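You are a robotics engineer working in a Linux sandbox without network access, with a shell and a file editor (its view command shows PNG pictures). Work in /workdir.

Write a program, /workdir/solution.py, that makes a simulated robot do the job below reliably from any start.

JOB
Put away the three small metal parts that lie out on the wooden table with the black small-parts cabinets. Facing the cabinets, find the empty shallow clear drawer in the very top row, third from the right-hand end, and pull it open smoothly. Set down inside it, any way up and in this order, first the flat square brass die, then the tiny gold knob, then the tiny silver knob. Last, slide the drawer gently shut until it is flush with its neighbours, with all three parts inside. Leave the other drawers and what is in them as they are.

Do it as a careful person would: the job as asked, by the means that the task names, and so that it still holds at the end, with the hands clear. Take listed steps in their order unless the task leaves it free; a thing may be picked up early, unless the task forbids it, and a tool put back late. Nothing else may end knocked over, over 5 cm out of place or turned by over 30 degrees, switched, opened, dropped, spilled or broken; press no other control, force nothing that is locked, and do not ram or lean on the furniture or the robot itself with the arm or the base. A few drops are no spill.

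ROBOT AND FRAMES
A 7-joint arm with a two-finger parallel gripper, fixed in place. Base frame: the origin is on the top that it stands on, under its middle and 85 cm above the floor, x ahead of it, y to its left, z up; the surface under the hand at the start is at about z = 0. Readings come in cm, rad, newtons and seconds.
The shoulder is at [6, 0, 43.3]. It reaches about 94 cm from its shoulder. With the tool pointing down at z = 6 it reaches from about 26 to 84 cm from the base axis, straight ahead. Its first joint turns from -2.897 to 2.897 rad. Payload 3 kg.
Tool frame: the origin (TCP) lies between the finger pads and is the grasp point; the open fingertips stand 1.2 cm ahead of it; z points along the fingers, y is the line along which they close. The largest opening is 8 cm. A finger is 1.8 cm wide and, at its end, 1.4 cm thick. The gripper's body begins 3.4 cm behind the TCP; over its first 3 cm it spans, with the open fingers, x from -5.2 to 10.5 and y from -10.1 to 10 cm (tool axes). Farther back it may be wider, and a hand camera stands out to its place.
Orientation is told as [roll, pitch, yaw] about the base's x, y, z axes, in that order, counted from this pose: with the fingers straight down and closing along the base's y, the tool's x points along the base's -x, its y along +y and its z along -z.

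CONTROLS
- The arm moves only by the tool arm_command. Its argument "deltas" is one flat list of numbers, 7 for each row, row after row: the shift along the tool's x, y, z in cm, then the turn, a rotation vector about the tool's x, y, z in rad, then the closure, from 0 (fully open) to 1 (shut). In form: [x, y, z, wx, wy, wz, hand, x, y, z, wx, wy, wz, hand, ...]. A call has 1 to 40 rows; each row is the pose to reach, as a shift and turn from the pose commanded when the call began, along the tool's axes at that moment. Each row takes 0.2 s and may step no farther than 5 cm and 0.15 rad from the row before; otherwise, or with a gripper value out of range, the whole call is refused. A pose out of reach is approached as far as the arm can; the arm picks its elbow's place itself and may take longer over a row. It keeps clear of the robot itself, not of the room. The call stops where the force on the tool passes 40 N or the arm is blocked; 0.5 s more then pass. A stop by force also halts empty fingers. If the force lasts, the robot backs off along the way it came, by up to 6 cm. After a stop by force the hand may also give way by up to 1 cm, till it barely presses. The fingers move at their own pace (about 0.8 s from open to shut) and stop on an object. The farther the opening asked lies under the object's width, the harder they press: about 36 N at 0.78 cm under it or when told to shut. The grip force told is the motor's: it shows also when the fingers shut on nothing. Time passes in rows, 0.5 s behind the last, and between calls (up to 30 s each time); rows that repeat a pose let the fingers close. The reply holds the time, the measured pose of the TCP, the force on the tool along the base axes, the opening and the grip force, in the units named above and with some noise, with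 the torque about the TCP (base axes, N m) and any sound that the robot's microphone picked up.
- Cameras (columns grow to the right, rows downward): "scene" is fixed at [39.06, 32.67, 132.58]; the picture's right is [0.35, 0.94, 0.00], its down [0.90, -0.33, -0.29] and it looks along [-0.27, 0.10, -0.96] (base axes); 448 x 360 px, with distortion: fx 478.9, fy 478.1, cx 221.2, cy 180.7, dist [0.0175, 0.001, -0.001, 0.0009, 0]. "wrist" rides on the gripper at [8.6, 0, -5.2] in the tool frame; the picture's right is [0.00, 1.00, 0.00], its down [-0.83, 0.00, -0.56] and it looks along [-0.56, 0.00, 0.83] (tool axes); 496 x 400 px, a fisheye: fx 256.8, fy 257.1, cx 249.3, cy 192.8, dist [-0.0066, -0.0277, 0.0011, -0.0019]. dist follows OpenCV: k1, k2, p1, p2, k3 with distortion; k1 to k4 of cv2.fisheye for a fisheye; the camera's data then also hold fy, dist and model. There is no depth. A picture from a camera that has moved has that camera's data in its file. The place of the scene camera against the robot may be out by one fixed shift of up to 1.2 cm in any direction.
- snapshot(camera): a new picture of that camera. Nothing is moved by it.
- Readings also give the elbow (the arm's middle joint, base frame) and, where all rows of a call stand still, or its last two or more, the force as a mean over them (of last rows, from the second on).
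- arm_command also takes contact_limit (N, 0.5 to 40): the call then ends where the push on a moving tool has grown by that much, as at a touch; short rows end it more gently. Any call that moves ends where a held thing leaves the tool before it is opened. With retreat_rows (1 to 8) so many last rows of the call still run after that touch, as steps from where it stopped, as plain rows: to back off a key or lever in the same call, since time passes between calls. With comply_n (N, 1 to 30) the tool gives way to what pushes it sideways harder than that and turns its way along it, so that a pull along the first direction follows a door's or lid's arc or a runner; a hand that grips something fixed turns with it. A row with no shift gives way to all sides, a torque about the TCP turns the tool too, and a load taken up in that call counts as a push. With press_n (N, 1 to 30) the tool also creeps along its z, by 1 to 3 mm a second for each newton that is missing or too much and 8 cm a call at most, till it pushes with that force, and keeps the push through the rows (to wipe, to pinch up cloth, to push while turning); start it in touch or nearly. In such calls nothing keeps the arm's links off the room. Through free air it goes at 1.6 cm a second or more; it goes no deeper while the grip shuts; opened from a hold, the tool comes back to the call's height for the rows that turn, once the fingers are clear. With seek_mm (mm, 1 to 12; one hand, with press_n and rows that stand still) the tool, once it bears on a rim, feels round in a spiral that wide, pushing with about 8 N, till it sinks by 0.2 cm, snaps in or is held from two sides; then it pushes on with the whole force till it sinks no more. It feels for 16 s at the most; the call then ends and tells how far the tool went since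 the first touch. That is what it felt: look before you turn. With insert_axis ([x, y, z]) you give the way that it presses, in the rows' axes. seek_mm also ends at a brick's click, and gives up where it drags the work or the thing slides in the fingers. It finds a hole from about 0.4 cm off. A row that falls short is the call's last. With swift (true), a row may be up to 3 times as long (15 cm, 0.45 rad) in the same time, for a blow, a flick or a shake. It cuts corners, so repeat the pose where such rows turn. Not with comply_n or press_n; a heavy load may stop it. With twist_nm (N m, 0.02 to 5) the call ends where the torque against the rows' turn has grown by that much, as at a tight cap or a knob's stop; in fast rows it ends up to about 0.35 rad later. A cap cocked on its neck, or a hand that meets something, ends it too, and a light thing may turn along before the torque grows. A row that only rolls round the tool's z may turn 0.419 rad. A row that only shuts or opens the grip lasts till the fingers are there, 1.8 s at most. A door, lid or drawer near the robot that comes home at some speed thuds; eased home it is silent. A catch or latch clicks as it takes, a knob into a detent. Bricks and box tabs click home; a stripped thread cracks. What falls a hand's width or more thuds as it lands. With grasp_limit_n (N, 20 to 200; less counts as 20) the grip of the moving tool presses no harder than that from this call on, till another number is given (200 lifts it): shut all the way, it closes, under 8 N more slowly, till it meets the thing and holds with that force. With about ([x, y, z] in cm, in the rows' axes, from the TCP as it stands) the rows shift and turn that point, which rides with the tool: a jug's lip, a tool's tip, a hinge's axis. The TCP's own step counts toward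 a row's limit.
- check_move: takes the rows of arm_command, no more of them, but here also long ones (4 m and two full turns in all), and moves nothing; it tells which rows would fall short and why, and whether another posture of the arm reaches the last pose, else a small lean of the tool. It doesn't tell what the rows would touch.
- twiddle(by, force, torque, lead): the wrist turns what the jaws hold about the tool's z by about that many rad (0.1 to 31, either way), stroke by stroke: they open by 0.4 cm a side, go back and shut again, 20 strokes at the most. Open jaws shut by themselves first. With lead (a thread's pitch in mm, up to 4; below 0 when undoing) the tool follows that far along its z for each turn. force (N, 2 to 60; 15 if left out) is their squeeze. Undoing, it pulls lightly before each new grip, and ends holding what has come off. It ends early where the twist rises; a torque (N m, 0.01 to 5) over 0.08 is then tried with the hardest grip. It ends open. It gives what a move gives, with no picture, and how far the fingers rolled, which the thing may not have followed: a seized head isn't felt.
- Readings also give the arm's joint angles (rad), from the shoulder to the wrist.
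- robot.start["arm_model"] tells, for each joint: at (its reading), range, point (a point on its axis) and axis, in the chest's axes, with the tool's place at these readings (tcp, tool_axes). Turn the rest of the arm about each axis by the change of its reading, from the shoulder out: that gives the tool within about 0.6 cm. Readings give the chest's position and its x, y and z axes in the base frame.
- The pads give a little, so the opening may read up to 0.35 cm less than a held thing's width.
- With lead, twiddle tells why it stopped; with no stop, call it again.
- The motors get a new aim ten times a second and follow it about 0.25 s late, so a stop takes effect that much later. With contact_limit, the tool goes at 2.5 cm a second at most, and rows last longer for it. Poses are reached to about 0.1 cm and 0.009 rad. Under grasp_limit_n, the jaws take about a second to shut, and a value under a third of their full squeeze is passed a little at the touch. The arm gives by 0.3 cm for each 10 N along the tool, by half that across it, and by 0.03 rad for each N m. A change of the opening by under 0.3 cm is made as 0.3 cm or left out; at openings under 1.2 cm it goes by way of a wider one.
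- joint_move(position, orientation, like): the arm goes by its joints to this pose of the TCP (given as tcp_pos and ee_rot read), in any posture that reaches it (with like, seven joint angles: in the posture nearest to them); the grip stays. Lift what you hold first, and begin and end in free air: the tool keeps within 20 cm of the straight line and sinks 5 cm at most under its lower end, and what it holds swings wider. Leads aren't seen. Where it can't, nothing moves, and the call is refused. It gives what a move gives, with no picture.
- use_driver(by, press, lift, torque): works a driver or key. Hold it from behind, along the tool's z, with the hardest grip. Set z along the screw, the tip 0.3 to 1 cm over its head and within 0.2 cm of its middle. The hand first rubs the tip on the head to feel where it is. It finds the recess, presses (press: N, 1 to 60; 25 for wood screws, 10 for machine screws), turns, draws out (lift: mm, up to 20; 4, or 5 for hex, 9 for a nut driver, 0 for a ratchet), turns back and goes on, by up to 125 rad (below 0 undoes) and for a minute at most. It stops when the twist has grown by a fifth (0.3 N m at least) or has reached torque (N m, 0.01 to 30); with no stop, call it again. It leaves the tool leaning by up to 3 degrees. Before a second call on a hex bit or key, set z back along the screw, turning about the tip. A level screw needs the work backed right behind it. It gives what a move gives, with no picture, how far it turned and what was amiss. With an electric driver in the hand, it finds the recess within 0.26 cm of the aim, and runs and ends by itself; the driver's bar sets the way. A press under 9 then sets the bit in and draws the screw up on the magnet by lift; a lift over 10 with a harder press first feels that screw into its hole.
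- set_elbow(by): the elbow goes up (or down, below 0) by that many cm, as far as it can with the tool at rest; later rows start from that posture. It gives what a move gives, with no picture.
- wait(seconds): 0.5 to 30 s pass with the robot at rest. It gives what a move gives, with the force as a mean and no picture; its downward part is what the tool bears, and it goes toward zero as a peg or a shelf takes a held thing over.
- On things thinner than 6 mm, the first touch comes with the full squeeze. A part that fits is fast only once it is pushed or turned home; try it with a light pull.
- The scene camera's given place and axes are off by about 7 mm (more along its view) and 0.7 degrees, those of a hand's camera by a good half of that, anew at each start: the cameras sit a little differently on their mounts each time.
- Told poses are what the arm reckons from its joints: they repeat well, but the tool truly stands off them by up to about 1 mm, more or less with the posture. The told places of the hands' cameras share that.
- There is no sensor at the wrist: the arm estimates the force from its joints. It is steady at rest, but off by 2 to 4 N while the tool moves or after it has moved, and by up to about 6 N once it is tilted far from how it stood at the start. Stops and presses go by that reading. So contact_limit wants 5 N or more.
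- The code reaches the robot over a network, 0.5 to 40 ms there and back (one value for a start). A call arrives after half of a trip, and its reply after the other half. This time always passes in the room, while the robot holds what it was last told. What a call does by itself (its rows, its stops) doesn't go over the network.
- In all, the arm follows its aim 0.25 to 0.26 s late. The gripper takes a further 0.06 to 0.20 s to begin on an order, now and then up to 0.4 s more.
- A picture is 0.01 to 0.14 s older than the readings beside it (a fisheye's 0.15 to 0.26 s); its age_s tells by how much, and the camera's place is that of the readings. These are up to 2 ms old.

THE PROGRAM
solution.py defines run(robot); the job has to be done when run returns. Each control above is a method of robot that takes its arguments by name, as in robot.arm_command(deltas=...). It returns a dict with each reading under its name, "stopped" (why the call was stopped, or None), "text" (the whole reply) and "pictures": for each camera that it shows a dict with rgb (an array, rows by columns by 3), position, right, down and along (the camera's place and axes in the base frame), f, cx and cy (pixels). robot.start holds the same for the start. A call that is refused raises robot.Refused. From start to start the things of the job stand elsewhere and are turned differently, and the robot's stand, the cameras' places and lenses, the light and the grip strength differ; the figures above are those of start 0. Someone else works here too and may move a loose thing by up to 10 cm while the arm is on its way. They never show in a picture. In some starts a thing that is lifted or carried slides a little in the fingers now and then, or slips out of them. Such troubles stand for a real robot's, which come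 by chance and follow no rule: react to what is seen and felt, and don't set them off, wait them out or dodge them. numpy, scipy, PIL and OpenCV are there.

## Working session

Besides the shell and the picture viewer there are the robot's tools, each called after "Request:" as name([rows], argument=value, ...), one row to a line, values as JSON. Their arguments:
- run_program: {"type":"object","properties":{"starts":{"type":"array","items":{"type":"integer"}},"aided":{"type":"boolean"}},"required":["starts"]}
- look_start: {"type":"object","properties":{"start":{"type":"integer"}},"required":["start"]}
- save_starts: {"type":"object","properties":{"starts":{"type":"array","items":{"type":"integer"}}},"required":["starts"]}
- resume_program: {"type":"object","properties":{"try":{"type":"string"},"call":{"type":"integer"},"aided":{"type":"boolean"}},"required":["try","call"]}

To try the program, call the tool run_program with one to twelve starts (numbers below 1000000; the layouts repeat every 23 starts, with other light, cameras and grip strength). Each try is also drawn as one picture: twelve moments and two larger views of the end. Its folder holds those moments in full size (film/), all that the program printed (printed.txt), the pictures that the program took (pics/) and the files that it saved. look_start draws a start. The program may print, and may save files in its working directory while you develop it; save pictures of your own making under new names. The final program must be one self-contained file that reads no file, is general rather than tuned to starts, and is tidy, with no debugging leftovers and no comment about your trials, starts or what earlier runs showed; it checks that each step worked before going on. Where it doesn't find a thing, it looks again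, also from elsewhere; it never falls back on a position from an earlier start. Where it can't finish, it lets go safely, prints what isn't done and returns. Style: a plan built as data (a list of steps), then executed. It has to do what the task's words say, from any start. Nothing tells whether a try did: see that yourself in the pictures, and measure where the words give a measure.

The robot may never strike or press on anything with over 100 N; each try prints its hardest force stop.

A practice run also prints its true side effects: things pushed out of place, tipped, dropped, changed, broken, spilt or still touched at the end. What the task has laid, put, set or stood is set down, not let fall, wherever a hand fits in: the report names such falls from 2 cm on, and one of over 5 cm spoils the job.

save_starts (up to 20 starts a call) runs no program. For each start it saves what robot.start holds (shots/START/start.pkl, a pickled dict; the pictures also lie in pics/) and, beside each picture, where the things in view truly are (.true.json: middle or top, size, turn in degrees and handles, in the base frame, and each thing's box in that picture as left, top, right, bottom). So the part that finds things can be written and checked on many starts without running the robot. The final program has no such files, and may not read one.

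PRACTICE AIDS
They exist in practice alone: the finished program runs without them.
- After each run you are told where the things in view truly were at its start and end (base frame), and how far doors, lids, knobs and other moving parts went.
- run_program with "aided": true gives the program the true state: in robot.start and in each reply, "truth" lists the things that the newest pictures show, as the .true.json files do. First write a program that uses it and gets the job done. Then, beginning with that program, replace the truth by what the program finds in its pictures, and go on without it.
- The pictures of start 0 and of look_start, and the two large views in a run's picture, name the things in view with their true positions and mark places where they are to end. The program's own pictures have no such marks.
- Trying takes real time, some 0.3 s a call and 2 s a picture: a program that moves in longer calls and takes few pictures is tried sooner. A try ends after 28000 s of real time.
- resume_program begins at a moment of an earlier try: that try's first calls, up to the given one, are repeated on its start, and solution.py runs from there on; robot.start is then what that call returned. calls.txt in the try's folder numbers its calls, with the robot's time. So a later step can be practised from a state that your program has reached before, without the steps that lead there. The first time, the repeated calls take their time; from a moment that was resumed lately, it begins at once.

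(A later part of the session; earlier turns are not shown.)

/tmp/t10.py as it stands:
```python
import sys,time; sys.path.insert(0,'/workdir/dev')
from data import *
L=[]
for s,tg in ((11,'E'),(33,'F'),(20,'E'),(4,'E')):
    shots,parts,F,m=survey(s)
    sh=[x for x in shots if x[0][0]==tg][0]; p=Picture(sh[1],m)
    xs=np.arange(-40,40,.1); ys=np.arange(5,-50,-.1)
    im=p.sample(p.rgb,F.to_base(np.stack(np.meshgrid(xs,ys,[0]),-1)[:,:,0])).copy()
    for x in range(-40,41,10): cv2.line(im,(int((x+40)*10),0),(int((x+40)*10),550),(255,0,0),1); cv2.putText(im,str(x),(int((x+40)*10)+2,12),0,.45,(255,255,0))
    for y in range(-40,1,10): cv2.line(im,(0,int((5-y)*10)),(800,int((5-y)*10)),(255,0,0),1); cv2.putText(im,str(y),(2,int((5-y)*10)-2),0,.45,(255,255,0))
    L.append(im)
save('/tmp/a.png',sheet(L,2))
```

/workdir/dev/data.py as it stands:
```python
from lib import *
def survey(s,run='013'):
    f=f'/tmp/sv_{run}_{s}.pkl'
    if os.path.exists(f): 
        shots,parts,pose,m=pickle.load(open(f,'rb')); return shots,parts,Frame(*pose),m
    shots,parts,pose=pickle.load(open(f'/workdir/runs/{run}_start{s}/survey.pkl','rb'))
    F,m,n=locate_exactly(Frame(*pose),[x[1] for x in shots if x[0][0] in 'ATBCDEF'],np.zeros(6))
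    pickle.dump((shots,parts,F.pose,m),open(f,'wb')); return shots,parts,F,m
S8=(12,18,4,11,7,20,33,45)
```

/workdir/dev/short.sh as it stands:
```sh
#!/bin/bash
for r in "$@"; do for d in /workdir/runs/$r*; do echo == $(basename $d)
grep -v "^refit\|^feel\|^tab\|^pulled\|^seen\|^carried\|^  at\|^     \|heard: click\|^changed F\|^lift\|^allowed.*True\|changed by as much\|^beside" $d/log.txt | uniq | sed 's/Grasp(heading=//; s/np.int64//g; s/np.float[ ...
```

```bash
cd /workdir && cat src/a_head.py src/b_arm.py src/c_plan.py
```

```text
"""Put the brass die, the gold knob and the silver knob away in the empty top drawer.

Lengths are in cm. The cabinet frame has its origin on the table under the middle of the
drawer's front, X to the right of someone facing the cabinets, Y into them and Z up.
"""
import collections
import itertools

import cv2
import numpy as np
from scipy import ndimage
from scipy.optimize import least_squares, minimize
from scipy.sparse.csgraph import dijkstra
from scipy.spatial.transform import Rotation


class Trouble(Exception):
    """A step that could not be done."""


# ---------------------------------------------------------------- geometry

RIGHT, INWARD, UP = np.eye(3)
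TOOL_DOWN = np.diag([-1.0, 1.0, -1.0])


def unit(v):
    v = np.asarray(v, float)
    return v / np.linalg.norm(v, axis=-1, keepdims=True)


def turn(rotvec):
    return Rotation.from_rotvec(rotvec).as_matrix()


def rotvec_of(matrices):
    flat = Rotation.from_matrix(matrices.reshape(-1, 3, 3)).as_rotvec()
    return flat.reshape(matrices.shape[:-1])


def tool_axes(heading, tilt, skew=0.0):
    """Tool axes for fingers that lean by `tilt` from straight down toward `heading` (degrees).

    The hand camera is on the side of `heading`. `skew` then swings the fingers about the tool's x.
    """
    h, t, s = np.radians([heading, tilt, skew])
    return turn([0, 0, h + np.pi]) @ turn([0, t, 0]) @ TOOL_DOWN @ turn([s, 0, 0])


def box_distance(points, low, high):
    d = np.maximum(low - points, points - high)
    return np.linalg.norm(np.maximum(d, 0), axis=-1) + np.minimum(d.max(-1), 0)


def box_entry(origin, rays, low, high):
    """Distance along each ray to the box (inf for a miss) and the axis of the face it meets."""
    with np.errstate(divide="ignore", invalid="ignore"):
        a, b = (low - origin) / rays, (high - origin) / rays
    near = np.minimum(a, b)
    enter, leave = near.max(-1), np.maximum(a, b).min(-1)
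    return np.where((enter < leave) & (enter > 0), enter, np.inf), near.argmax(-1)


class Frame:
    """An upright frame: its origin on the table and its turn about the vertical."""

    def __init__(self, x, y, yaw):
        self.pose = np.array([x, y, yaw], float)
        self.origin = np.array([x, y, 0.0])
        self.axes = turn([0, 0, yaw])
        self.heading = np.degrees(yaw)

    def to_base(self, points):
        return np.asarray(points, float) @ self.axes.T + self.origin

    def to_local(self, points):
        return (np.asarray(points, float) - self.origin) @ self.axes

    def poses(self, moves):
        """Base-frame tool poses for (position, tool axes) given in this frame."""
        return [(self.to_base(position), self.axes @ axes) for position, axes in moves]

    def shifted(self, offset):
        return Frame(*self.to_base(offset)[:2], self.pose[2])


# ---------------------------------------------------------------- the furniture (cabinet frame)

CABINET_TOP = 60.05
CABINETS = np.array([[[-15.0, 0, 0], [25.0, 15.5, CABINET_TOP]],
                     [[-60.0, 0, 0], [-20.0, 15.5, CABINET_TOP]]])
TABLE = np.array([[-68.0, -43.0, -5.0], [31.8, 17.0, 0.0]])
SURROUNDINGS = np.array([[[-200, 16.0, -90], [200, 60, 250]],      # wall
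                         [[34.0, -32, -90], [90, 20, 20]],         # machine beside the table
                         [[-200, -200, -90], [-76, 20, 250]]])     # shelving
BAR_DEPTH = 0.27
UPRIGHT_BARS = (-4.85, 4.85, 14.55)
LEVEL_BARS = (52.4, 45.05, 37.8, 30.0, 22.2, 14.85, 7.5)
COLUMNS = (-9.7, 0.0, 9.7, 19.4)
ROWS = (56.2, 48.9, 41.6, 34.3, 26.2, 18.9, 11.6, 4.3)
TAB_HEIGHT, TAB_WIDTH, TAB_LENGTH = 56.5, 5.57, 1.6
DRAWER_FLOOR, DRAWER_RIM, DRAWER_HALF_WIDTH = 53.2, 59.2, 4.15
DRAWER_TRAVEL = 12.25


def inside_table(cabinet, points):
    """How far base-frame points lie within the table's edges, seen from above."""
    return -box_distance(cabinet.to_local(points)[..., :2], TABLE[0, :2], TABLE[1, :2])


# ---------------------------------------------------------------- the arm (base frame)

JOINT_AXES = np.array([[0, 0, 1.0], [0, 1, 0]] * 4)[:7]
JOINT_POINTS = np.array([[6, 0, 43.3], [6, 0, 43.3], [6, 0, 74.9], [14.25, 0, 74.9],
                         [6, 0, 113.3], [6, 0, 113.3], [-2.8, 0, 113.3]])
HOME_TCP = np.array([-2.8, 0, 133.99])
JOINT_LOW = np.array([-2.862, -1.728, -2.862, 0.105, -2.862, -0.576, -3.648])
JOINT_HIGH = np.array([2.862, 1.728, 2.862, 3.037, 2.862, 3.124, 2.077])
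PLATE = np.array([[-21.0, -13.5, 7.0], [14.4, 21.3, 10.0]])
POSTS = ((0, 0, 11, 0, 7), (6, 0, 8.6, 10, 24), (-16, 16.3, 3.5, 10, 200))  # x, y, radius, foot, top

# Link, centre (with all joints at zero) and radius of the balls that cover the arm and the hand.
BALLS = np.array([
    (0, 6, 0, 27, 6.5), (0, 6, -3, 35, 6.5), (0, 6, -7.5, 43.3, 6.3),
    (1, 6, 0, 43.3, 6.5), (1, 6, 7.5, 43.3, 6.3), (1, 6, 3.5, 52, 6.5), (1, 6, 0, 60, 6.3),
    (2, 6, 0, 66, 6.3), (2, 10, 3, 71, 6.5), (2, 14.25, 5.8, 74.9, 6.3),
    (3, 14.25, -5.8, 74.9, 6.3), (3, 14.25, 0, 74.9, 6), (3, 10, -3, 79, 6.5), (3, 6, 0, 84, 6.3),
    (4, 6, 0, 90, 6.3), (4, 6, 3, 95, 5.5), (4, 6, 8, 100, 3.8), (4, 6, 9, 106, 4),
    (4, 6, 8.3, 113.3, 5.3), (4, 6, 4, 113.3, 5.2),
    (5, 6, -0.5, 113.3, 5.2), (5, 1.6, 0, 113.3, 5.5), (5, -2.8, 0, 109.5, 5.2), (5, -2.8, 0, 115, 5),
    (6, -2.8, 0, 119.5, 4.8)]
    + [(6, *(HOME_TCP + (x, y, z)), r) for x, y, z, r in (
        (0, -8, -6, 3.2), (0, -4, -6, 3.2), (0, 0, -6, 3.2), (0, 4, -6, 3.2), (0, 8, -6, 3.2),
        (0, -7, -11, 4), (0, 0, -9.5, 3.8), (0, 7, -9, 3.5), (-3.8, 0, -6.2, 2.7),
        (9.3, 0, -6.3, 2.4), (5.5, 0, -8.5, 2.2), (0, -4.7, -0.6, 2.1), (0, 4.7, -0.6, 2.1), (0, 0, 0, 2.5))])
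BALL_LINK = BALLS[:, 0].astype(int)
BALL_RADIUS = BALLS[:, 4]
ARM_BALLS = np.arange(len(BALLS)) < 25


def stand_distance(points):
    """Distance to the robot's stand: its plate, the pedestal, the arm's foot and the mast."""
    x, y, z = np.moveaxis(points, -1, 0)
    return np.min([box_distance(points, *PLATE)]
                  + [np.max([np.hypot(x - px, y - py) - radius, foot - z, z - top], 0)
                     for px, py, radius, foot, top in POSTS], 0)


def link_poses(q):
    """Rotation and shift of each link, for any stack of postures."""
    q = np.asarray(q, float)
    shape = q.shape[:-1]
    rot, shift = np.broadcast_to(np.eye(3), shape + (3, 3)), np.zeros(shape + (3,))
    rots, shifts = [], []
    for i, point in enumerate(JOINT_POINTS):
        a, b, k = (2, 0, 1) if i % 2 else (0, 1, 2)
        joint = np.zeros(shape + (3, 3))
        joint[..., a, a] = joint[..., b, b] = np.cos(q[..., i])
        joint[..., b, a] = np.sin(q[..., i])
        joint[..., a, b] = -joint[..., b, a]
        joint[..., k, k] = 1
        turned = rot @ joint
        rot, shift = turned, shift + rot @ point - turned @ point
        rots.append(rot)
        shifts.append(shift)
    return np.stack(rots, -3), np.stack(shifts, -2)


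def tool_pose(q):
    rots, shifts = link_poses(q)
    return rots[..., 6, :, :] @ HOME_TCP + shifts[..., 6, :], rots[..., 6, :, :]


def ball_centres(q):
    rots, shifts = link_poses(q)
    return (rots[..., BALL_LINK, :, :] @ BALLS[:, 1:4, None])[..., 0] + shifts[..., BALL_LINK, :]


def solve_postures(position, axes, seeds, rounds=40, margin=0.03):
    """Least-change joint angles for a tool pose from each seed, and which of them reach it."""
    q = np.array(seeds, float).reshape(-1, 7)
    low, high = JOINT_LOW + margin, JOINT_HIGH - margin
    for done in range(rounds + 1):
        rots, shifts = link_poses(q)
        tcp = rots[:, 6] @ HOME_TCP + shifts[:, 6]
        miss = np.hstack([(position - tcp) / 25, rotvec_of(axes @ rots[:, 6].transpose(0, 2, 1))])
        error = np.linalg.norm(miss, axis=1)
        if done == rounds or error.max() < 2e-4:
            break
        axis = (rots @ JOINT_AXES[..., None])[..., 0]
        point = (rots @ JOINT_POINTS[..., None])[..., 0] + shifts
        jacobian = np.concatenate([np.cross(axis, tcp[:, None] - point) / 25, axis], 2)
        free = np.ones_like(q)
        for _ in range(2):
            j = jacobian * free[..., None]
            step = (j @ np.linalg.solve(j.transpose(0, 2, 1) @ j + 2e-3 * np.eye(6), miss[..., None]))[..., 0]
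            free = free * ~(((q <= low) & (step < 0)) | ((q >= high) & (step > 0)))
        step *= np.minimum(1, 0.5 / (abs(step).max(1, keepdims=True) + 1e-9))
        q = np.clip(q + step, low, high)
    return q, error < 2e-3


# ---------------------------------------------------------------- planning

JOINT_WEIGHT = np.array([1.5, 1.5, 1.2, 1.2, 0.7, 0.7, 0.5])
LINK_GAP = BALL_LINK[None] - BALL_LINK[:, None]
SELF_PAIRS = np.nonzero((LINK_GAP >= 4) | ((BALL_LINK[:, None] == 4) & (BALL_RADIUS < 2.45)[None]))


class Planner:
    """Finds postures and joint-space routes that keep the arm off the room and off itself."""

    def __init__(self, cabinet, parts):
        self.cabinet = cabinet
        self.parts = parts
        self.drawer_out = False
        self.carrying = False
        self.margin = 4.0
        self.rng = np.random.default_rng(1)

    def boxes(self, parts_anywhere):
        boxes = [*CABINETS, *SURROUNDINGS, TABLE + [[0, 0, 0], [0, 0, 2.3 * parts_anywhere]]]
        boxes += [self.cabinet.to_local(part.centre) + [[-2] * 3, [2] * 3] for part in self.parts.values()]
        if self.drawer_out:
            boxes.append([[-4.6, -DRAWER_TRAVEL - 2, DRAWER_FLOOR - 0.6], [4.6, 0, DRAWER_RIM + 0.3]])
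        return np.array(boxes)

    def gaps(self, q, with_hand=True):
        """For each posture, the gaps from each ball to each obstacle and to the other balls."""
        centres = ball_centres(q)
        boxes = self.boxes(with_hand)
        to_boxes = box_distance(self.cabinet.to_local(centres)[:, :, None], boxes[:, 0], boxes[:, 1])
        outer = np.dstack([to_boxes, np.where(BALL_LINK > 2, stand_distance(centres), np.inf)]) - BALL_RADIUS[:, None]
        a, b = SELF_PAIRS
        own = np.linalg.norm(centres[:, a] - centres[:, b], axis=2) - BALL_RADIUS[a] - BALL_RADIUS[b]
        if not with_hand:
            outer, own = outer[:, ARM_BALLS], own[:, ARM_BALLS[b]]
        return np.hstack([*outer.transpose(2, 0, 1), own + max(self.margin - 2, 0)])

    def clearance(self, q, with_hand=True):
        return self.gaps(q, with_hand).min(1)

    def room(self, q):
        """The gaps to keep on a journey; a carried part also has to stay over the table."""
        if not self.carrying:
            return self.gaps(q)
        return np.c_[self.gaps(q), 0.4 * inside_table(self.cabinet, tool_pose(q)[0])]

    def postures(self, poses, now, hand_gap=0.5):
        """Postures at the first pose from which the arm can glide through the others, as (cost, q)."""
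        seeds = np.vstack([now, now + self.rng.normal(0, 0.5, (15, 7)),
                           self.rng.uniform(JOINT_LOW, JOINT_HIGH, (32, 7))])
        first, ok = solve_postures(*poses[0], seeds, margin=0.25)
        if ok.sum() < 4:
            first, ok = solve_postures(*poses[0], np.vstack([first, seeds]), margin=0.1)
        first = first[ok]
        first = first[self.clearance(first) > hand_gap]
        return self.ranked(first, poses, now) if len(first) else []

    def ranked(self, first, poses, now):
        """Those of the postures from which the arm can glide through the poses, cheapest first."""
        q, gap, worst_step = first, self.clearance(first, False), np.zeros(len(first))
        slack = np.minimum(q - JOINT_LOW, JOINT_HIGH - q).min(1)
        for begin, end in zip(poses, poses[1:]):
            for pose in poses_between(begin, end, 2.0, 0.12):
                following, ok = solve_postures(*pose, q, rounds=8)
                worst_step = np.maximum(worst_step, abs(following - q).max(1))
                q = following
                gap = np.where(ok, np.minimum(gap, self.clearance(q, False)), -1)
                slack = np.minimum(slack, np.minimum(q - JOINT_LOW, JOINT_HIGH - q).min(1))
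        swivel = abs(np.sin(first[:, 1]) * np.sin(first[:, 2]))  # the arm does not keep to an elbow far aside
        cost = (0.35 * np.linalg.norm((first - now) * JOINT_WEIGHT, axis=1) + 2 * worst_step
                + 4 * np.maximum(swivel - 0.4, 0) + 0.4 * np.maximum(4 - gap, 0) + 6 * np.maximum(0.25 - slack, 0))
        good = (gap > 0.5) & (slack > 0.05) & (worst_step < 0.35)
        return sorted(zip(cost[good], first[good]), key=lambda item: item[0])

    def route(self, start, goal):
        """Postures to pass on the way to the goal, or None. A gap's margin tapers toward an end where it is tight."""
        ends = np.array([start, goal])
        gaps = self.room(ends)
        end_gaps = np.maximum(gaps.min(1, keepdims=True), np.minimum(gaps, gaps / 2)) - 0.3

        def safe(q):
            away = np.linalg.norm((q[:, None] - ends) * JOINT_WEIGHT, axis=2, keepdims=True)
            return (self.room(q) >= np.minimum(self.margin, (end_gaps + 4 * away).min(1))).all(1)

        def passable(a, b):
            return safe(np.linspace(a, b, int(np.linalg.norm((b - a) * JOINT_WEIGHT) / 0.05) + 2)).all()

        if passable(start, goal):
            return [goal]
        for spread in (0.25, 0.5, 0.9):
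            nodes = start + self.rng.random((600, 1)) * (goal - start) + self.rng.normal(0, spread, (600, 7))
            nodes = np.clip(nodes, JOINT_LOW + 0.15, JOINT_HIGH - 0.15)
            nodes = np.vstack([ends, nodes[safe(nodes)][:120]])
            length = np.linalg.norm((nodes[:, None] - nodes) * JOINT_WEIGHT, axis=2)
            length = length ** 1.3 + 0.3
            known = set()
            for _ in range(250):
                total, before = dijkstra(length, indices=0, return_predecessors=True)
                if np.isinf(total[1]):
                    break
                path = [1]
                while path[0]:
                    path.insert(0, before[path[0]])
                for a, b in zip(path, path[1:]):
                    if (a, b) not in known and not passable(nodes[a], nodes[b]):
                        length[a, b] = length[b, a] = np.inf
                        break
                    known.add((a, b))
                else:
                    route = [start]
                    while len(path) > 1:
                        far = next(i for i in range(len(path) - 1, 0, -1)
                                   if i == 1 or passable(route[-1], nodes[path[i]]))
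                        path = path[far:]
                        route.append(nodes[path[0]])
                    return route[1:]
        return None


def poses_between(begin, end, step, angle):
    (p0, r0), (p1, r1) = begin, end
    rotvec = rotvec_of(r0.T @ r1)
    count = int(max(np.linalg.norm(p1 - p0) / step, np.linalg.norm(rotvec) / angle)) + 1
    return [(p0 + t * (p1 - p0), r0 @ turn(t * rotvec)) for t in np.arange(1, count + 1) / count]


# ---------------------------------------------------------------- moving

class Arm:
    """The robot's controls in terms of base-frame poses, with the latest readings."""

    def __init__(self, robot):
        self.robot = robot
        self.planner = None
        self.note(robot.start)
        self.closure = float(np.clip(1 - self.width / 8, 0, 1))

    def note(self, reply):
        self.position = np.array(reply["tcp_pos"], float)
        self.axes = Rotation.from_euler("xyz", reply["ee_rot"]).as_matrix() @ TOOL_DOWN
        self.q = np.array(reply["joint angles"], float)
        self.width = reply["width"]
        self.force = np.array(reply["ft_force"], float)
        self.stopped = reply.get("stopped")

    def rest(self, seconds=0.5):
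        self.note(self.robot.wait(seconds=seconds))

    def dropped(self):
        """Whether the fingers have been told to grip and have shut on nothing."""
        if self.closure == 1 and self.stopped:
            self.rest(1.0)
        return self.closure == 1 and self.width < 0.4

    def stands_at(self, position, axes):
        return np.linalg.norm(self.position - position) < 0.7 and np.linalg.norm(rotvec_of(self.axes.T @ axes)) < 0.03

    def snapshot(self, camera="wrist"):
        self.rest()
        return self.robot.snapshot(camera=camera)["pictures"][camera]

    def glide(self, position, axes=None, speed=6.0, eased=False, **options):
        """Move the tool in a straight line at `speed` cm/s. Tells whether it arrived."""
        axes = self.axes if axes is None else axes
        shift, rotvec = (position - self.position) @ self.axes, rotvec_of(self.axes.T @ axes)
        rows = max(np.linalg.norm(shift) / (0.2 * speed), np.linalg.norm(rotvec) / 0.07) * (1.5 if eased else 1)
        count = min(int(rows) + 1, 40)
        share = np.arange(1, count + 1) / count
        if eased:
            share = share ** 2 * (3 - 2 * share)
        deltas = np.c_[share[:, None] * np.r_[shift, rotvec], np.full(count, self.closure)]
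        before = self.q  # DEBUG
        self.note(self.robot.arm_command(deltas=deltas.ravel().tolist(), **options))
        swing = self.q - solve_postures(self.position, self.axes, before, margin=0)[0][0]  # DEBUG
        if abs(swing).max() > 0.15: print("swing", swing, self.position)  # DEBUG
        return not self.stopped and np.linalg.norm(self.position - position) < 0.4

    def has_room(self, poses):
        """Whether the arm would pass these poses with a little room to spare from the robot's own stand.

        The controller keeps the hand off the stand, and on the very limit it swings the elbow far out to do so.
        """
        nudges = 0.5 * np.vstack([np.eye(3), -np.eye(3)])
        rows = [[*(position + shift - self.position) @ self.axes, *rotvec_of(self.axes.T @ axes), self.closure]
                for position, axes in poses for nudge in nudges for shift in (0, nudge)]
        return "robot's body" not in self.robot.check_move(deltas=np.ravel(rows).tolist())["text"]

    def set_fingers(self, opening, **options):
        self.closure = float(np.clip(1 - opening / 8, 0, 1))
        self.note(self.robot.arm_command(deltas=([0.0] * 6 + [self.closure]) * 2, **options))

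    def hop(self, q):
        """One joint move. If the arm meets something on the way, it goes back and keeps farther off from then on."""
        before = self.q
        self.move_joints(q)
        if self.stopped and not self.dropped():
            self.move_joints(before)
            self.planner.margin += 1
            raise Trouble("the arm has met something on its way")
        return abs(self.q - q).max() < 0.15

    def move_joints(self, q):
        position, axes = tool_pose(q)
        angles = Rotation.from_matrix(axes @ TOOL_DOWN).as_euler("xyz")
        try:
            self.note(self.robot.joint_move(position=position.tolist(), orientation=angles.tolist(),
                                            like=q.tolist()))
        except self.robot.Refused as why:
            print("refused", why)  # DEBUG
            self.stopped = None
            return  # DEBUG
        if abs(self.q - q).max() > 0.1: print("mismatch", q, self.q - q)  # DEBUG
        open("hops.txt", "a").write(" ".join(str(round(v, 3)) for v in (*q, *self.q)) + "\n")  # DEBUG

    def travel(self, goal):
        """Go to a posture through free air, in short joint moves. Tells whether it arrived."""
        self.planner.carrying = self.closure == 1
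        for _ in range(3):
            route = self.planner.route(self.q, goal)
            if route is None:
                return False
            hops = [q for a, b in zip([self.q] + route, route)
                    for q in np.linspace(a, b, int(abs((b - a) * JOINT_WEIGHT).max() / 0.8) + 2)[1:]]
            for q in hops:
                arrived = self.hop(q)
                if self.dropped():
                    return False
                if not arrived:
                    break
            else:
                return True
        return False

    def take_up(self, options, hand_gap=0.5):
        """Go to the first pose of the cheapest feasible option, each being (cost, poses, tag).

        Returns that option's poses and tag, or None if none can be reached.
        """
        choices = []
        for extra, poses, tag in sorted(options, key=lambda option: option[0]):
            if choices and extra + 0.5 > choices[0][0]:
                break
            choices += [(extra + cost, q, poses, tag)
                        for cost, q in self.planner.postures(poses, self.q, hand_gap)[:3]]
            choices.sort(key=lambda choice: choice[0])
        for _, q, poses, tag in choices[:6]:
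            arrived = self.travel(q)
            if self.dropped():
                break
            if arrived or self.stands_at(*poses[0]) and self.planner.ranked(self.q[None], poses, self.q):
                return poses, tag
        return None
```

```bash
cd /workdir && cat src/d_cam.py src/e_cabinet.py src/f_parts.py; cat dev/mk.sh dev/dbg.py
```

```text
# ---------------------------------------------------------------- cameras

class Picture:
    """A picture with the camera that took it. `mount` corrects the camera's told place and axes."""

    def __init__(self, data, mount=np.zeros(6)):
        self.data = data
        self.rgb = data["rgb"]
        told = np.array([data["right"], data["down"], data["along"]], float)
        self.position = np.array(data["position"], float) + mount[:3] @ told
        self.axes = turn(mount[3:]) @ told
        self.focal = np.array([data["f"], data.get("fy", data["f"])])
        self.centre = np.array([data["cx"], data["cy"]])
        self.dist = np.array(data.get("dist", np.zeros(5)), float)
        self.fisheye = data.get("model") == "fisheye"

    def bend(self, angle):
        k, a = self.dist, angle * angle
        return 1 + a * (k[0] + a * (k[1] + a * (k[2] + a * k[3])))

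    def project(self, points):
        p = (np.asarray(points, float) - self.position) @ self.axes.T
        if self.fisheye:
            r = np.hypot(p[..., 0], p[..., 1]) + 1e-9
            angle = np.minimum(np.arctan2(r, p[..., 2]), 1.45)
            flat = p[..., :2] * (angle * self.bend(angle) / r)[..., None]
        else:
            x, y = np.moveaxis(np.clip(p[..., :2] / np.maximum(p[..., 2:], 1e-3), -1.5, 1.5), -1, 0)
            k1, k2, p1, p2, k3 = self.dist
            r = x * x + y * y
            g = 1 + r * (k1 + r * (k2 + r * k3))
            flat = np.stack([x * g + 2 * p1 * x * y + p2 * (r + 2 * x * x),
                             y * g + p1 * (r + 2 * y * y) + 2 * p2 * x * y], -1)
        return flat * self.focal + self.centre

    def rays(self, pixels):
        flat = (np.asarray(pixels, float) - self.centre) / self.focal
        if self.fisheye:
            r = np.linalg.norm(flat, axis=-1, keepdims=True) + 1e-9
            angle = r
            for _ in range(10):
                angle = r / self.bend(angle)
            return np.concatenate([flat * np.sin(angle) / r, np.cos(angle)], -1) @ self.axes
        flat = cv2.undistortPoints(flat.reshape(-1, 1, 2), np.eye(3), self.dist).reshape(flat.shape)
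        return unit(np.concatenate([flat, np.ones(flat.shape[:-1] + (1,))], -1)) @ self.axes

    def at_height(self, pixels, z):
        rays = self.rays(pixels)
        return self.position + rays * (z - self.position[2]) / np.minimum(rays[..., 2:], -1e-3)

    def sample(self, image, points):
        """Values of an image of this picture's size where a grid of points shows in it."""
        pixels = self.project(points).astype(np.float32)
        return cv2.remap(image, pixels[..., 0], pixels[..., 1], cv2.INTER_LINEAR)

    def shows(self, pixels):
        """Whether pixels lie in the picture, clear of the fisheye's rim and of the open hand."""
        x, y = pixels[..., 0], pixels[..., 1]
        height, width = self.rgb.shape[:2]
        inside = (x > 3) & (y > 3) & (x < width - 4) & (y < height - 4)
        if not self.fisheye:
            return inside
        side = abs(x - self.centre[0])
        y = y - self.centre[1]
        return inside & (np.hypot(side, y) < 245) & (y < 150 - side ** 2 / 1100) & ((y < 45) | (side < 65))

    def past_robot(self, points, q):
        """Whether the lines of sight to points miss the arm and its stand."""
        rays, distance = unit(points - self.position), np.linalg.norm(points - self.position, axis=1)
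        keep = ARM_BALLS if self.fisheye else slice(None)
        offset = ball_centres(q)[keep] - self.position
        along = rays @ offset.T
        arm = (along > 0) & ((offset ** 2).sum(1) - along ** 2 < (BALL_RADIUS[keep] + 1) ** 2)
        free = ~(arm & (along < distance[:, None])).any(1)
        posts = [np.array([[x - r, y - r, foot], [x + r, y + r, top]]) for x, y, r, foot, top in POSTS[1:]]
        for box in [PLATE + [[-0.4], [0.4]]] + posts:
            free &= box_entry(self.position, rays, *box)[0] > distance
        return free


def read_pixels(image, pixels):
    flat = pixels.reshape(-1, pixels.shape[-2], 2).astype(np.float32)
    values = [cv2.remap(image, part[..., 0], part[..., 1], cv2.INTER_LINEAR, borderMode=cv2.BORDER_REPLICATE)
              for part in np.array_split(flat, len(flat) // 30000 + 1)]
    return np.concatenate(values).reshape(pixels.shape[:-1] + image.shape[2:])


HAND_CAMERA = np.array([8.6, -0.1, -5.2])
HAND_CAMERA_AXES = np.array([[0, 1, 0], [-0.829, 0, -0.559], [-0.559, 0, 0.829]])


def viewpoint(eye, target, upward):
    """The tool pose that puts the hand camera at `eye`, facing `target`, with `upward` at the top."""
    along = unit(target - eye)
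    right = unit(np.cross(along, upward))
    axes = np.array([right, np.cross(along, right), along]).T @ unit(HAND_CAMERA_AXES)
    return eye - axes @ HAND_CAMERA, axes


# ---------------------------------------------------------------- finding the cabinets

# Odds of a dark, a wooden, a dim and a light pixel on: the background, the table, a cabinet's shell, its front.
SURFACE_ODDS = np.log([[0.15, 0.08, 0.12, 0.65], [0.05, 0.87, 0.02, 0.06],
                       [0.79, 0.03, 0.15, 0.03], [0.20, 0.10, 0.18, 0.52]])


def sorted_pixels(picture, q):
    """Rays of a spread of pixels off the robot, and whether each is dark (0), wooden (1), dim (2) or light (3)."""
    height, width = picture.rgb.shape[:2]
    pixels = np.stack(np.meshgrid(np.arange(4, width, 5), np.arange(4, height, 5)), -1).reshape(-1, 2)
    pixels = pixels[picture.shows(pixels)]
    rays = picture.rays(pixels)
    free = picture.past_robot(picture.position + 500 * rays, q)
    pixels, rays = pixels[free], rays[free]
    colour = cv2.blur(picture.rgb.astype(np.float32), (5, 5))[pixels[:, 1], pixels[:, 0]] + 4
    light = colour.mean(1) / np.percentile(colour.mean(1), 85)
    warmth = np.log(colour[:, 0] / colour[:, 2])
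    wooden = warmth > np.percentile(warmth[light > 0.6], 15) + 0.2
    return rays, np.select([light < 0.27, wooden, light < 0.45], [0, 1, 2], 3)


def locate_roughly(views):
    """The cabinet frame that explains the pictures best, and how much better than no furniture."""
    rng = np.random.default_rng(0)
    samples = []
    for picture, q in views:
        rays, kinds = sorted_pixels(picture, q)
        order = rng.permutation(len(kinds))
        gain = (SURFACE_ODDS - SURFACE_ODDS[0])[:, kinds[order]]
        samples.append((picture.position, rays[order].astype(np.float32), gain))

    def fit(yaw, stands, count):
        """Mean gain in odds for each place of the robot's base in the cabinet frame."""
        axes, total = turn([0, 0, yaw]), 0
        for position, rays, gain in samples:
            origin = (position @ axes + np.c_[stands, np.zeros(len(stands))])[:, None]
            local = rays[:count] @ axes
            surface = np.isfinite(box_entry(origin, local, TABLE[0] * (1, 1, 0.1), TABLE[1])[0]).astype(int)
            nearest = np.inf
            for box in CABINETS:
                distance, face = box_entry(origin, local, *box)
                surface = np.where(distance < nearest, 2 + (face == 1), surface)
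                nearest = np.minimum(nearest, distance)
            total = total + gain[surface, np.arange(len(local))].mean(1)
        return total / len(samples)

    stands = np.array(list(itertools.product(np.arange(-65, 31, 5.0), np.arange(-42, -17, 8.0))))
    trials = []
    for yaw in np.arange(0, 2 * np.pi, 0.13):
        gains = fit(yaw, stands, 500)
        trials.append((gains.max(), *stands[gains.argmax()], yaw * 40))
    fits = [minimize(lambda x: -fit(x[2] / 40, x[None, :2], 6000)[0], guess[1:], method="Nelder-Mead",
                     options={"initial_simplex": guess[1:] + 3 * np.eye(4, 3), "xatol": 0.1, "fatol": 1e-3})
            for guess in sorted(trials)[-3:]]
    best = min(fits, key=lambda result: result.fun)
    yaw = best.x[2] / 40
    x, y, _ = -turn([0, 0, yaw]) @ (*best.x[:2], 0)
    return Frame(x, y, yaw), -best.fun


def find_bars(picture, cabinet, reach):
    """Where pieces of the dark bars between the drawers show: (pixel, point on the bar, its direction)."""
    across, found = np.array([1.0, 0, 0]), []
    pieces = ([((x, BAR_DEPTH, z), across, UP, 1.6) for x in UPRIGHT_BARS for z in ROWS]
              + [((x, BAR_DEPTH, z), UP, across, 2.8) for z in LEVEL_BARS for x in COLUMNS])
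    grey = picture.rgb.astype(np.float32).mean(2)
    eye = cabinet.to_local(picture.position)
    offsets = np.arange(-reach - 1.2, reach + 1.21, 0.05)
    for point, normal, along, half in pieces:
        point = np.array(point)
        grid = cabinet.to_base(point + offsets[:, None] * normal + np.linspace(-half, half, 13)[:, None, None] * along)
        pixels = picture.project(grid)
        if not picture.shows(pixels).all() or np.linalg.norm(pixels[6, 20] - pixels[6, 0]) < 3:
            continue
        profile = picture.sample(grey, grid).mean(0)
        k = 24 + profile[24:-24].argmin()
        sides = [profile[k::-1], profile[k:]]
        light = [np.percentile(side, 80) for side in sides]
        if profile[k] > 0.7 * min(light):
            continue
        edges = []
        for side, level in zip(sides, profile[k] + 0.55 * (np.array(light) - profile[k])):
            i = np.argmax(side > level)
            edges.append(0.05 * np.interp(level, side[i - 1:i + 1], [i - 1, i]))
        if not 0.5 < sum(edges) < 1.9:
            continue
        offset = offsets[k] + (edges[1] - edges[0]) / 2
        if along is UP:  # the drawers' sides show through their fronts and shift the bar toward the viewer
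            offset -= 0.14 * np.tanh((eye[0] - point[0]) / -eye[1] / 0.08)
        found.append((picture.project(cabinet.to_base(point + offset * normal)), point, along))
    return found


def locate_exactly(cabinet, shots, mount):
    """Fit the cabinet frame and the hand camera's mount to the bars seen in several hand pictures.

    Returns both, and the number of bar pieces that agree with the fit.
    """
    x = np.r_[cabinet.pose, mount]
    for reach in (2.0, 1.0, 0.6):
        seen = [(shot, find_bars(Picture(shot, x[3:]), Frame(*x[:3]), reach)) for shot in shots]
        seen = [(shot, *map(np.array, zip(*bars))) for shot, bars in seen if bars]
        if not seen:
            return cabinet, mount, 0

        def misses(x):
            frame, parts = Frame(*x[:3]), []
            for shot, pixels, points, directions in seen:
                picture = Picture(shot, x[3:])
                planes = unit(np.cross(frame.to_base(points) - picture.position, directions @ frame.axes.T))
                parts.append((planes * picture.rays(pixels)).sum(1) * picture.focal[0])
            return np.concatenate(parts + [x[3:6] * 1.5, x[6:] * 60])

        fit = least_squares(misses, x, loss="soft_l1", f_scale=0.4)
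        x = fit.x
    return Frame(*x[:3]), x[3:], int((abs(fit.fun[:-6]) < 0.8).sum())


# ---------------------------------------------------------------- finding the parts

DIE_HALF, DIE_THICKNESS = 2.0, 1.2
KNOB_RADIUS, BALL_HEIGHT = 0.75, 1.45
YELLOWNESS = {"die": 1, "gold": 1, "silver": -1}
LEAST_SCORE = {"die": 0.5, "gold": 0.5, "silver": 0.35}
LEAST_EDGE_SCORE = (0.66, 0.4)  # for the die on its edge, which any strip of shade resembles: at first sight, again

# `centre` is the middle of the die or of a knob's ball. `angle` is the direction of a level
# side of the die, the direction of a lying knob's foot, or None for a standing knob. `score` tells
# how well that outline fits in `view`.
Part = collections.namedtuple("Part", "kind centre angle score view")


def on_edge(part):
    return part.kind == "die" and part.centre[2] > DIE_THICKNESS


def apart(part, other):
    return np.linalg.norm(part.centre - other.centre)


def doubts_about(part, doubted):
    return sum(np.linalg.norm((part.centre - place)[:2]) < 1.4 for place in doubted)


def foot_of(knob):
    return -UP if knob.angle is None else turn(np.radians(knob.angle) * UP)[:, 0]


def circle(count):
    angles = np.arange(count) * 2 * np.pi / count
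    return np.c_[np.cos(angles), np.sin(angles)]


def disc(centre, normal, radius):
    first = unit(np.cross(normal, (0.3, 0.5, 0.1)))
    return centre + radius * circle(20) @ np.array([first, np.cross(normal, first)])


def solids(part, eye):
    """Point sets whose outlines together make the outline of the part as seen from `eye`."""
    if part.kind == "die":
        sides = (DIE_HALF, DIE_THICKNESS / 2, DIE_HALF) if on_edge(part) else (DIE_HALF, DIE_HALF, DIE_THICKNESS / 2)
        corners = np.array(list(itertools.product((-1, 1), repeat=3))) * sides
        return [part.centre + corners @ turn(np.radians(part.angle) * UP).T]
    foot = foot_of(part)
    return [disc(part.centre, unit(part.centre - eye), KNOB_RADIUS),
            np.vstack([disc(part.centre + depth * foot, foot, radius) for depth, radius in ((1.45, 0.72), (0.8, 0.32))])]


class TableView:
    """A hand picture of the table, in terms of how each pixel differs from the wood.

    `looks` holds two channels: yellowness beyond that of equally bright wood, and brightness.
    """

    def __init__(self, picture, q, cabinet):
        self.picture, self.q, self.cabinet = picture, q, cabinet
        rgb = cv2.GaussianBlur(picture.rgb.astype(np.float32), (0, 0), 0.7)
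        light = rgb[..., :2].mean(2)
        yellow = (light - rgb[..., 2]) / (light + 12)
        pixels = np.indices(light.shape[::-1]).T[::2, ::2]
        table = self.sees(picture.at_height(pixels.reshape(-1, 2), 0.0)).reshape(pixels.shape[:2])
        self.table = cv2.resize(table.astype(np.float32), light.shape[::-1])
        x, y = pixels[table].T
        tint = np.median(yellow)
        if len(x) > 200:
            wood = np.c_[light[y, x], yellow[y, x]][yellow[y, x] > 0.6 * np.percentile(yellow[y, x], 70)]
            curve = [np.median(group, 0) for group in np.array_split(wood[wood[:, 0].argsort()], 8)]
            tint = np.interp(light, *np.transpose(curve))
        self.looks = np.dstack([(yellow - tint) / 0.25, np.log(light + 12) / 0.9]).astype(np.float32)

    def on_table(self, points):
        inside = box_distance(self.cabinet.to_local(points)[..., :2], TABLE[0, :2], TABLE[1, :2] * (1, 0)) < -0.3
        return inside & (np.hypot(points[..., 0], points[..., 1]) > POSTS[0][2])

    def sees(self, points):
        """Whether points are in plain view, with the table behind them."""
        eye = self.picture.position
        behind = eye + (points - eye) * eye[2] / (eye[2] - points[:, 2:])
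        seen = self.on_table(behind) & self.picture.shows(self.picture.project(points))
        seen[seen] = self.picture.past_robot(points[seen], self.q)
        return seen

    def standing_out(self, kind, centres):
        """How much a patch at each centre differs, as that part would, from nearly all of a ring around it."""
        if kind == "die":
            inner, outer = (self.picture.project(centres[:, None] + np.c_[ring, np.zeros(len(ring))])
                            for ring in (np.vstack([1.5 * circle(5), 0.6 * circle(7)]), 3.9 * circle(12)))
        else:
            pixels = self.picture.project(centres)[:, None]
            scale = self.picture.focal[0] / np.linalg.norm(centres - self.picture.position, axis=1)[:, None, None]
            inner = pixels + scale * np.vstack([0.5 * circle(8), 0.25 * circle(4)])
            outer = pixels + scale * 1.9 * circle(12)
        patch = np.median(read_pixels(self.looks, inner), 1)[:, None]
        yellow, light = np.moveaxis(patch - read_pixels(cv2.blur(self.looks, (3, 3)), outer), -1, 0)
        sign = YELLOWNESS[kind]
        contrast = np.maximum(sign * yellow, 0) + 0.5 * abs(light) * (sign * patch[..., 0] > 0.15)
        backed = read_pixels(self.table, outer) > 0.5
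        lowest = np.sort(np.where(backed, contrast, 9), 1)
        return np.where(backed.sum(1) > 8, lowest[:, 1:4].mean(1), lowest[:, :3].mean(1) * (backed.sum(1) > 4))

    def bare(self, points):
        """Whether the table is bare wood at all of these points that are in view."""
        points = points[self.sees(points)]
        return not len(points) or self.picture.sample(self.looks, points[None])[0, :, 0].min() > -0.25

    def golden(self, centre):
        """Whether a ball's brightest third is yellow. That of the silver knob, or of its shadow, is not."""
        scale = self.picture.focal[0] / np.linalg.norm(centre - self.picture.position)
        rings = np.vstack([0.15 * circle(4), 0.35 * circle(10), 0.55 * circle(16)])
        yellow, light = read_pixels(self.looks, self.picture.project(centre) + scale * rings).T
        return np.median(yellow[light.argsort()[-10:]]) > 0.35

    def matched(self, part, reach):
        """The part shifted by up to `reach` to where its outline has the most contrast."""
        picture = self.picture
        scale = picture.focal[0] / np.linalg.norm(part.centre - picture.position)
        hulls = [cv2.convexHull(picture.project(solid).astype(np.float32))[:, 0]
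                 for solid in solids(part, picture.position)]
        inner, outer = [], []
        for hull in hulls:
            loop = np.vstack([hull, hull[:1]])
            run = np.r_[0, np.linalg.norm(np.diff(loop, axis=0), axis=1).cumsum()]
            marks = np.linspace(0, run[-1], 36 if part.kind == "die" else 24, endpoint=False)
            before, after = (np.transpose([np.interp((marks + d) % run[-1], run, side) for side in loop.T])
                             for d in (-0.5, 0.5))
            outward = unit(after - before) @ [[0, -1], [1, 0]] * (1.2 + 0.05 * scale)
            for point, step in zip((before + after) / 2, outward):
                if all(cv2.pointPolygonTest(other, (point + step).tolist(), True) < -1 for other in hulls):
                    inner.append(point - step)
                    outer.append(point + step)
        offsets = np.linspace(-reach, reach, 25) * scale
        shifts = np.stack(np.meshgrid(offsets, offsets), -1).reshape(-1, 1, 2)
        step = read_pixels(self.looks, inner + shifts) - read_pixels(self.looks, outer + shifts)
        yellow = YELLOWNESS[part.kind] * step[..., 0]
        score = np.tanh(np.maximum(yellow, -0.3 * yellow) + 0.8 * abs(step[..., 1])).mean(1)
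        pixel = picture.project(part.centre) + shifts[score.argmax(), 0]
        return part._replace(centre=picture.at_height(pixel, part.centre[2]), score=score.max())

    def support(self, part):
        """A fitted pose's score, put right for what the view favours.

        From above, a bare ball fits a lying knob's outline nearly as well as the whole knob does. On the other
        hand, a lying knob can be made to fit a standing one that is seen from low down or from its foot's side.
        """
        if part.kind == "die" or part.angle is None:
            return part.score
        sight = unit(self.picture.position - part.centre)
        feet_apart = np.interp(np.linalg.norm(np.cross(foot_of(part) + UP, sight)), (0.75, 0.95), (0, 1))
        return part.score - 0.08 + 0.15 * feet_apart * np.interp(sight[2], (0.75, 0.8), (0, 1))

    def fit(self, kind, near, witnesses, tumbled):
        """The exact pose of a part that shows near a point. Other views help to tell how a `tumbled` one lies."""
        def overall_support(part):
            checks = [(view, 0.005 * np.linalg.norm(view.picture.position - near))
                      for view in witnesses if tumbled and view is not self]
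            return self.support(part) + sum(view.support(view.matched(part, slack)) for view, slack in checks)

        if kind == "die":
            guesses = [(DIE_THICKNESS / 2, angle) for angle in range(0, 90, 6)]
            guesses += [(DIE_HALF, angle) for angle in range(0, 180, 9) if tumbled]
        else:
            guesses = [(BALL_HEIGHT, None)] + [(KNOB_RADIUS, angle) for angle in range(0, 360, 20) if tumbled]
        pixel = self.picture.project(near)
        parts = [Part(kind, self.picture.at_height(pixel, z), angle, 0, self) for z, angle in guesses]
        parts = [self.matched(self.matched(part, 2.0 if kind == "die" else 1.5), 0.15) for part in parts]
        best = max(parts, key=overall_support)
        angles = [None] if best.angle is None else best.angle + np.arange(-5, 6) * (1 if kind == "die" else 3)
        return max((self.matched(best._replace(angle=angle), 0.25) for angle in angles), key=lambda part: part.score)


def sightings(views, kind):
    """The likeliest places of a part on the table, as (strength, point), over all views that show them."""
    height, step = (1.0, 0.5) if kind == "die" else (BALL_HEIGHT, 0.3)
    xs, ys = np.arange(TABLE[0, 0], TABLE[1, 0], step), np.arange(TABLE[0, 1], -1, step)
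    grid = views[0].cabinet.to_base(np.stack(np.meshgrid(xs, ys, [height]), -1).reshape(-1, 3))
    total, weight = np.zeros((2, len(grid)))
    for view in views:
        distance = np.linalg.norm(grid - view.picture.position, axis=1)
        seen = distance < 60
        seen[seen] = view.sees(grid[seen])
        if seen.any():
            score = np.zeros(len(grid))
            score[seen] = view.standing_out(kind, grid[seen])
            share = seen * np.minimum(2, (35 / distance) ** 2)
            total += share * np.minimum(ndimage.maximum_filter(score.reshape(len(ys), -1), 3).ravel(), 1.5)
            weight += share
    strength = ndimage.uniform_filter((total / (weight + 0.3)).reshape(len(ys), -1), 3).ravel()
    found = []
    for _ in range(5):
        best = strength.argmax()
        found.append((strength[best], grid[best]))
        strength = strength * (np.linalg.norm(grid - grid[best], axis=1) > 2.5)
    return found


def spot(views, kind, least, ignored, doubted, tumbled, earlier):
    """The best-supported pose of a part in these views, leaving out the (point, radius) in `ignored`.

    Each point in `doubted` counts against its place. An `earlier` sighting counts in favour of its place,
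    and its view serves as a second witness.
    """
    def free(point):
        return all(np.linalg.norm((point - place)[:2]) > radius for place, radius in ignored)

    best = None
    for strength, point in sightings(views, kind):
        showing = [view for view in views if view.sees(point[None])[0]]
        if 1.5 * strength < least or not showing or not free(point):
            continue
        known = earlier is not None and np.linalg.norm((earlier.centre - point)[:2]) < 1.6
        witnesses = [earlier.view] if known else showing[:3]
        part = max((view.fit(kind, point, witnesses, tumbled) for view in showing), key=lambda part: part.score)
        same_pose = int(known and apart(part, earlier) < 1.2)
        quality = strength * part.score * (1.5 + 0.6 * same_pose if known else 0.5 ** doubts_about(part, doubted))
        if (part.score > (LEAST_EDGE_SCORE[same_pose] if on_edge(part) else LEAST_SCORE[kind]) and quality > least
                and free(part.centre) and (kind != "gold" or part.view.golden(part.centre))):
            least, best = quality, part
    return best


def drawer_floor(picture, cabinet):
    """The floor of the open drawer as an image with pixels of 1 mm."""
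    grid = np.stack(np.meshgrid(np.arange(-4, 4, 0.1), np.arange(-DRAWER_TRAVEL, -0.5, 0.1), [DRAWER_FLOOR + 0.9]), -1)
    rgb = cv2.GaussianBlur(picture.rgb.astype(np.float32), (0, 0), 1.0)
    return picture.sample(rgb, cabinet.to_base(grid[:, :, 0]))


def changed_area(before, after):
    """The area (cm2) of the largest patch in which two images of the drawer's floor clearly differ."""
    after = after * np.median((before + 10) / (after + 10), (0, 1)).astype(np.float32)
    near = np.ones((3, 3), np.uint8)
    excess = np.maximum(after - cv2.dilate(before, near), cv2.erode(before, near) - after).max(2)
    changed = ndimage.binary_opening(excess > 0.12 * np.median(before) + 2, iterations=1)
    labels, _ = ndimage.label(ndimage.binary_dilation(changed, iterations=3))
    return 0.01 * np.bincount(labels[changed], minlength=1).max()
#!/bin/bash
# debug build: prints go to log.txt
cd /workdir
( cat src/*.py; cat dev/dbg.py ) > solution.py
python3 -m py_compile solution.py


np.set_printoptions(precision=2, suppress=True, linewidth=200)
_print = print
_log = []
def print(*a):
    _log.append(" ".join(str(x) for x in a))
    open("log.txt", "w").write("\n".join(_log) + "\n")
    if _log[-1].startswith(("Could not", "Not done", "The ")): _print(_log[-1])
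_snap = Arm.snapshot
def _snapshot(self, camera="wrist"):
    import pickle
    shot = _snap(self, camera)
    _shots.append((shot, self.q, self.width, len(_log)))
    pickle.dump(_shots, open("shots.pkl", "wb"))
    return shot
_shots = []
Arm.snapshot = _snapshot
_note = Arm.note
def _note2(self, reply):
    _note(self, reply)
    if self.stopped: print("  !", reply.get("clock"), self.stopped, self.position, self.width)
    if "heard" in reply.get("text", "") or "sound" in reply.get("text", ""): print("  ~", reply.get("clock"), [l for l in reply["text"].split("\n") if "heard" in l or "sound" in l])
Arm.note = _note2
TableView.__repr__ = lambda self: ""
```

```bash
cd /workdir && dev/short.sh 053_start306 | head -60; cat dev/t27.py; cat dev/t10.py
```

```text
== 053_start306
rough [29.73 32.58 -0.01]
rough [29.54 32.49 -0.01]
rough [29.96 32.51 0. ]
rough [29.92 32.47 0. ]
rough [29.92 32.45 0. ]
found 1 'gold' [10.92 -8.31 1.45] None 0.74
close 119.99 tilt=74 rise=0.45 'gold' [10.93 -8.28 1.45] None 0.75
grip 1.43 None
Could not make sure that the gold knob is within reach: there is no free place on the table for the gold knob.
The hand could not be freed: there is no free place on the table for the gold knob.
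 ~ 70.0 ['heard: thud thud thud thud']
 ~ 71.9 ['heard: thud']
Could not make sure that the gold knob is within reach: the gold knob is nowhere in sight.
The hand could not be freed: there is no free place on the table for the gold knob.
Not done: make sure that the gold knob is within reach; make sure that the silver knob is within reach; pull t
from lib import *
import types,time
for l,c,z,a in ((7,(11.1,-8.1),1.45,None),(7,(10.8,-8.3),1.45,None),(19,(11.2,-7.9),1.45,None),(7,(11.1,-8.1),0.75,30),(6,(11.1,10.7),1.45,None),(7,(9.5,-8.5),1.45,None)):
    F=true_frame(l); p=Part('gold',np.array([*c,z]),a,1,types.SimpleNamespace(cabinet=F))
    t=time.time(); O=sorted(grasp_options(p,low_grasps(p),F,[],0.3),key=lambda o:o[0]); print(l,c,z,len(O),round(time.time()-t,1))
    pl=Planner(F,{}); pl.margin=2.5
    for cost,poses,g in O[:3]:
        ps=pl.postures(poses,np.array([0,0.2,0,2,0,1,-.8]))
        print('   ',round(cost,2),np.array(g),'gap',round(path_gap(poses,3.8,F,[]),2),poses[2][0],len(ps),ps and (round(ps[0][0],2),ps[0][1]))
from lib import *
import re
def load(run):
    S=pickle.load(open(f'/workdir/runs/{run}/shots.pkl','rb')); T=open(f'/workdir/runs/{run}/log.txt').read().split('\n')
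    m=[l for l in T if l.startswith('refit')][0]; a,b=[np.array(x.split(),float) for x in re.findall(r'\[([^\]]*)\]',m)]
    F=Frame(*a)
    try: F=Frame(a[0],a[1],true_frame(int(run.split('start')[1])%23).pose[2])
    except Exception as e: pass
    mount=locate_exactly(F,[s[0] for s in S[:5]],np.zeros(6))
    return S,T,mount[0],mount[1]
if __name__=='__main__':
  for run,kind,idx,pt in (('039_start158','gold',[15,16,17,18,19,20,26,27,28,29,33],(10.2,10.1,1.45)),('039_start181','gold',[10,17,26,29],(7.6,9.9,1.45)),('039_start140','silver',[5,16,24,25,27,28,29],(9,11.7,1.45))):
    S,T,F,m=load(run)
    for i in idx:
        v=TableView(Picture(S[i][0],m),S[i][1],F); px=v.picture.project(np.array(pt))
        f=lambda z,a: v.matched(v.matched(Part(kind,v.picture.at_height(px,z),a,0,v),1.5),0.15)
        st=f(1.45,None); ly=max((f(.75,a) for a in range(0,360,20)),key=lambda p:p.score)
        print(run[-3:],i,'elev %.2f'%unit(v.picture.position-np.array(pt))[2],'stand %.2f'%st.score,st.centre[:2],'lie %.2f'%ly.score,ly.centre[:2],ly.angle)
```

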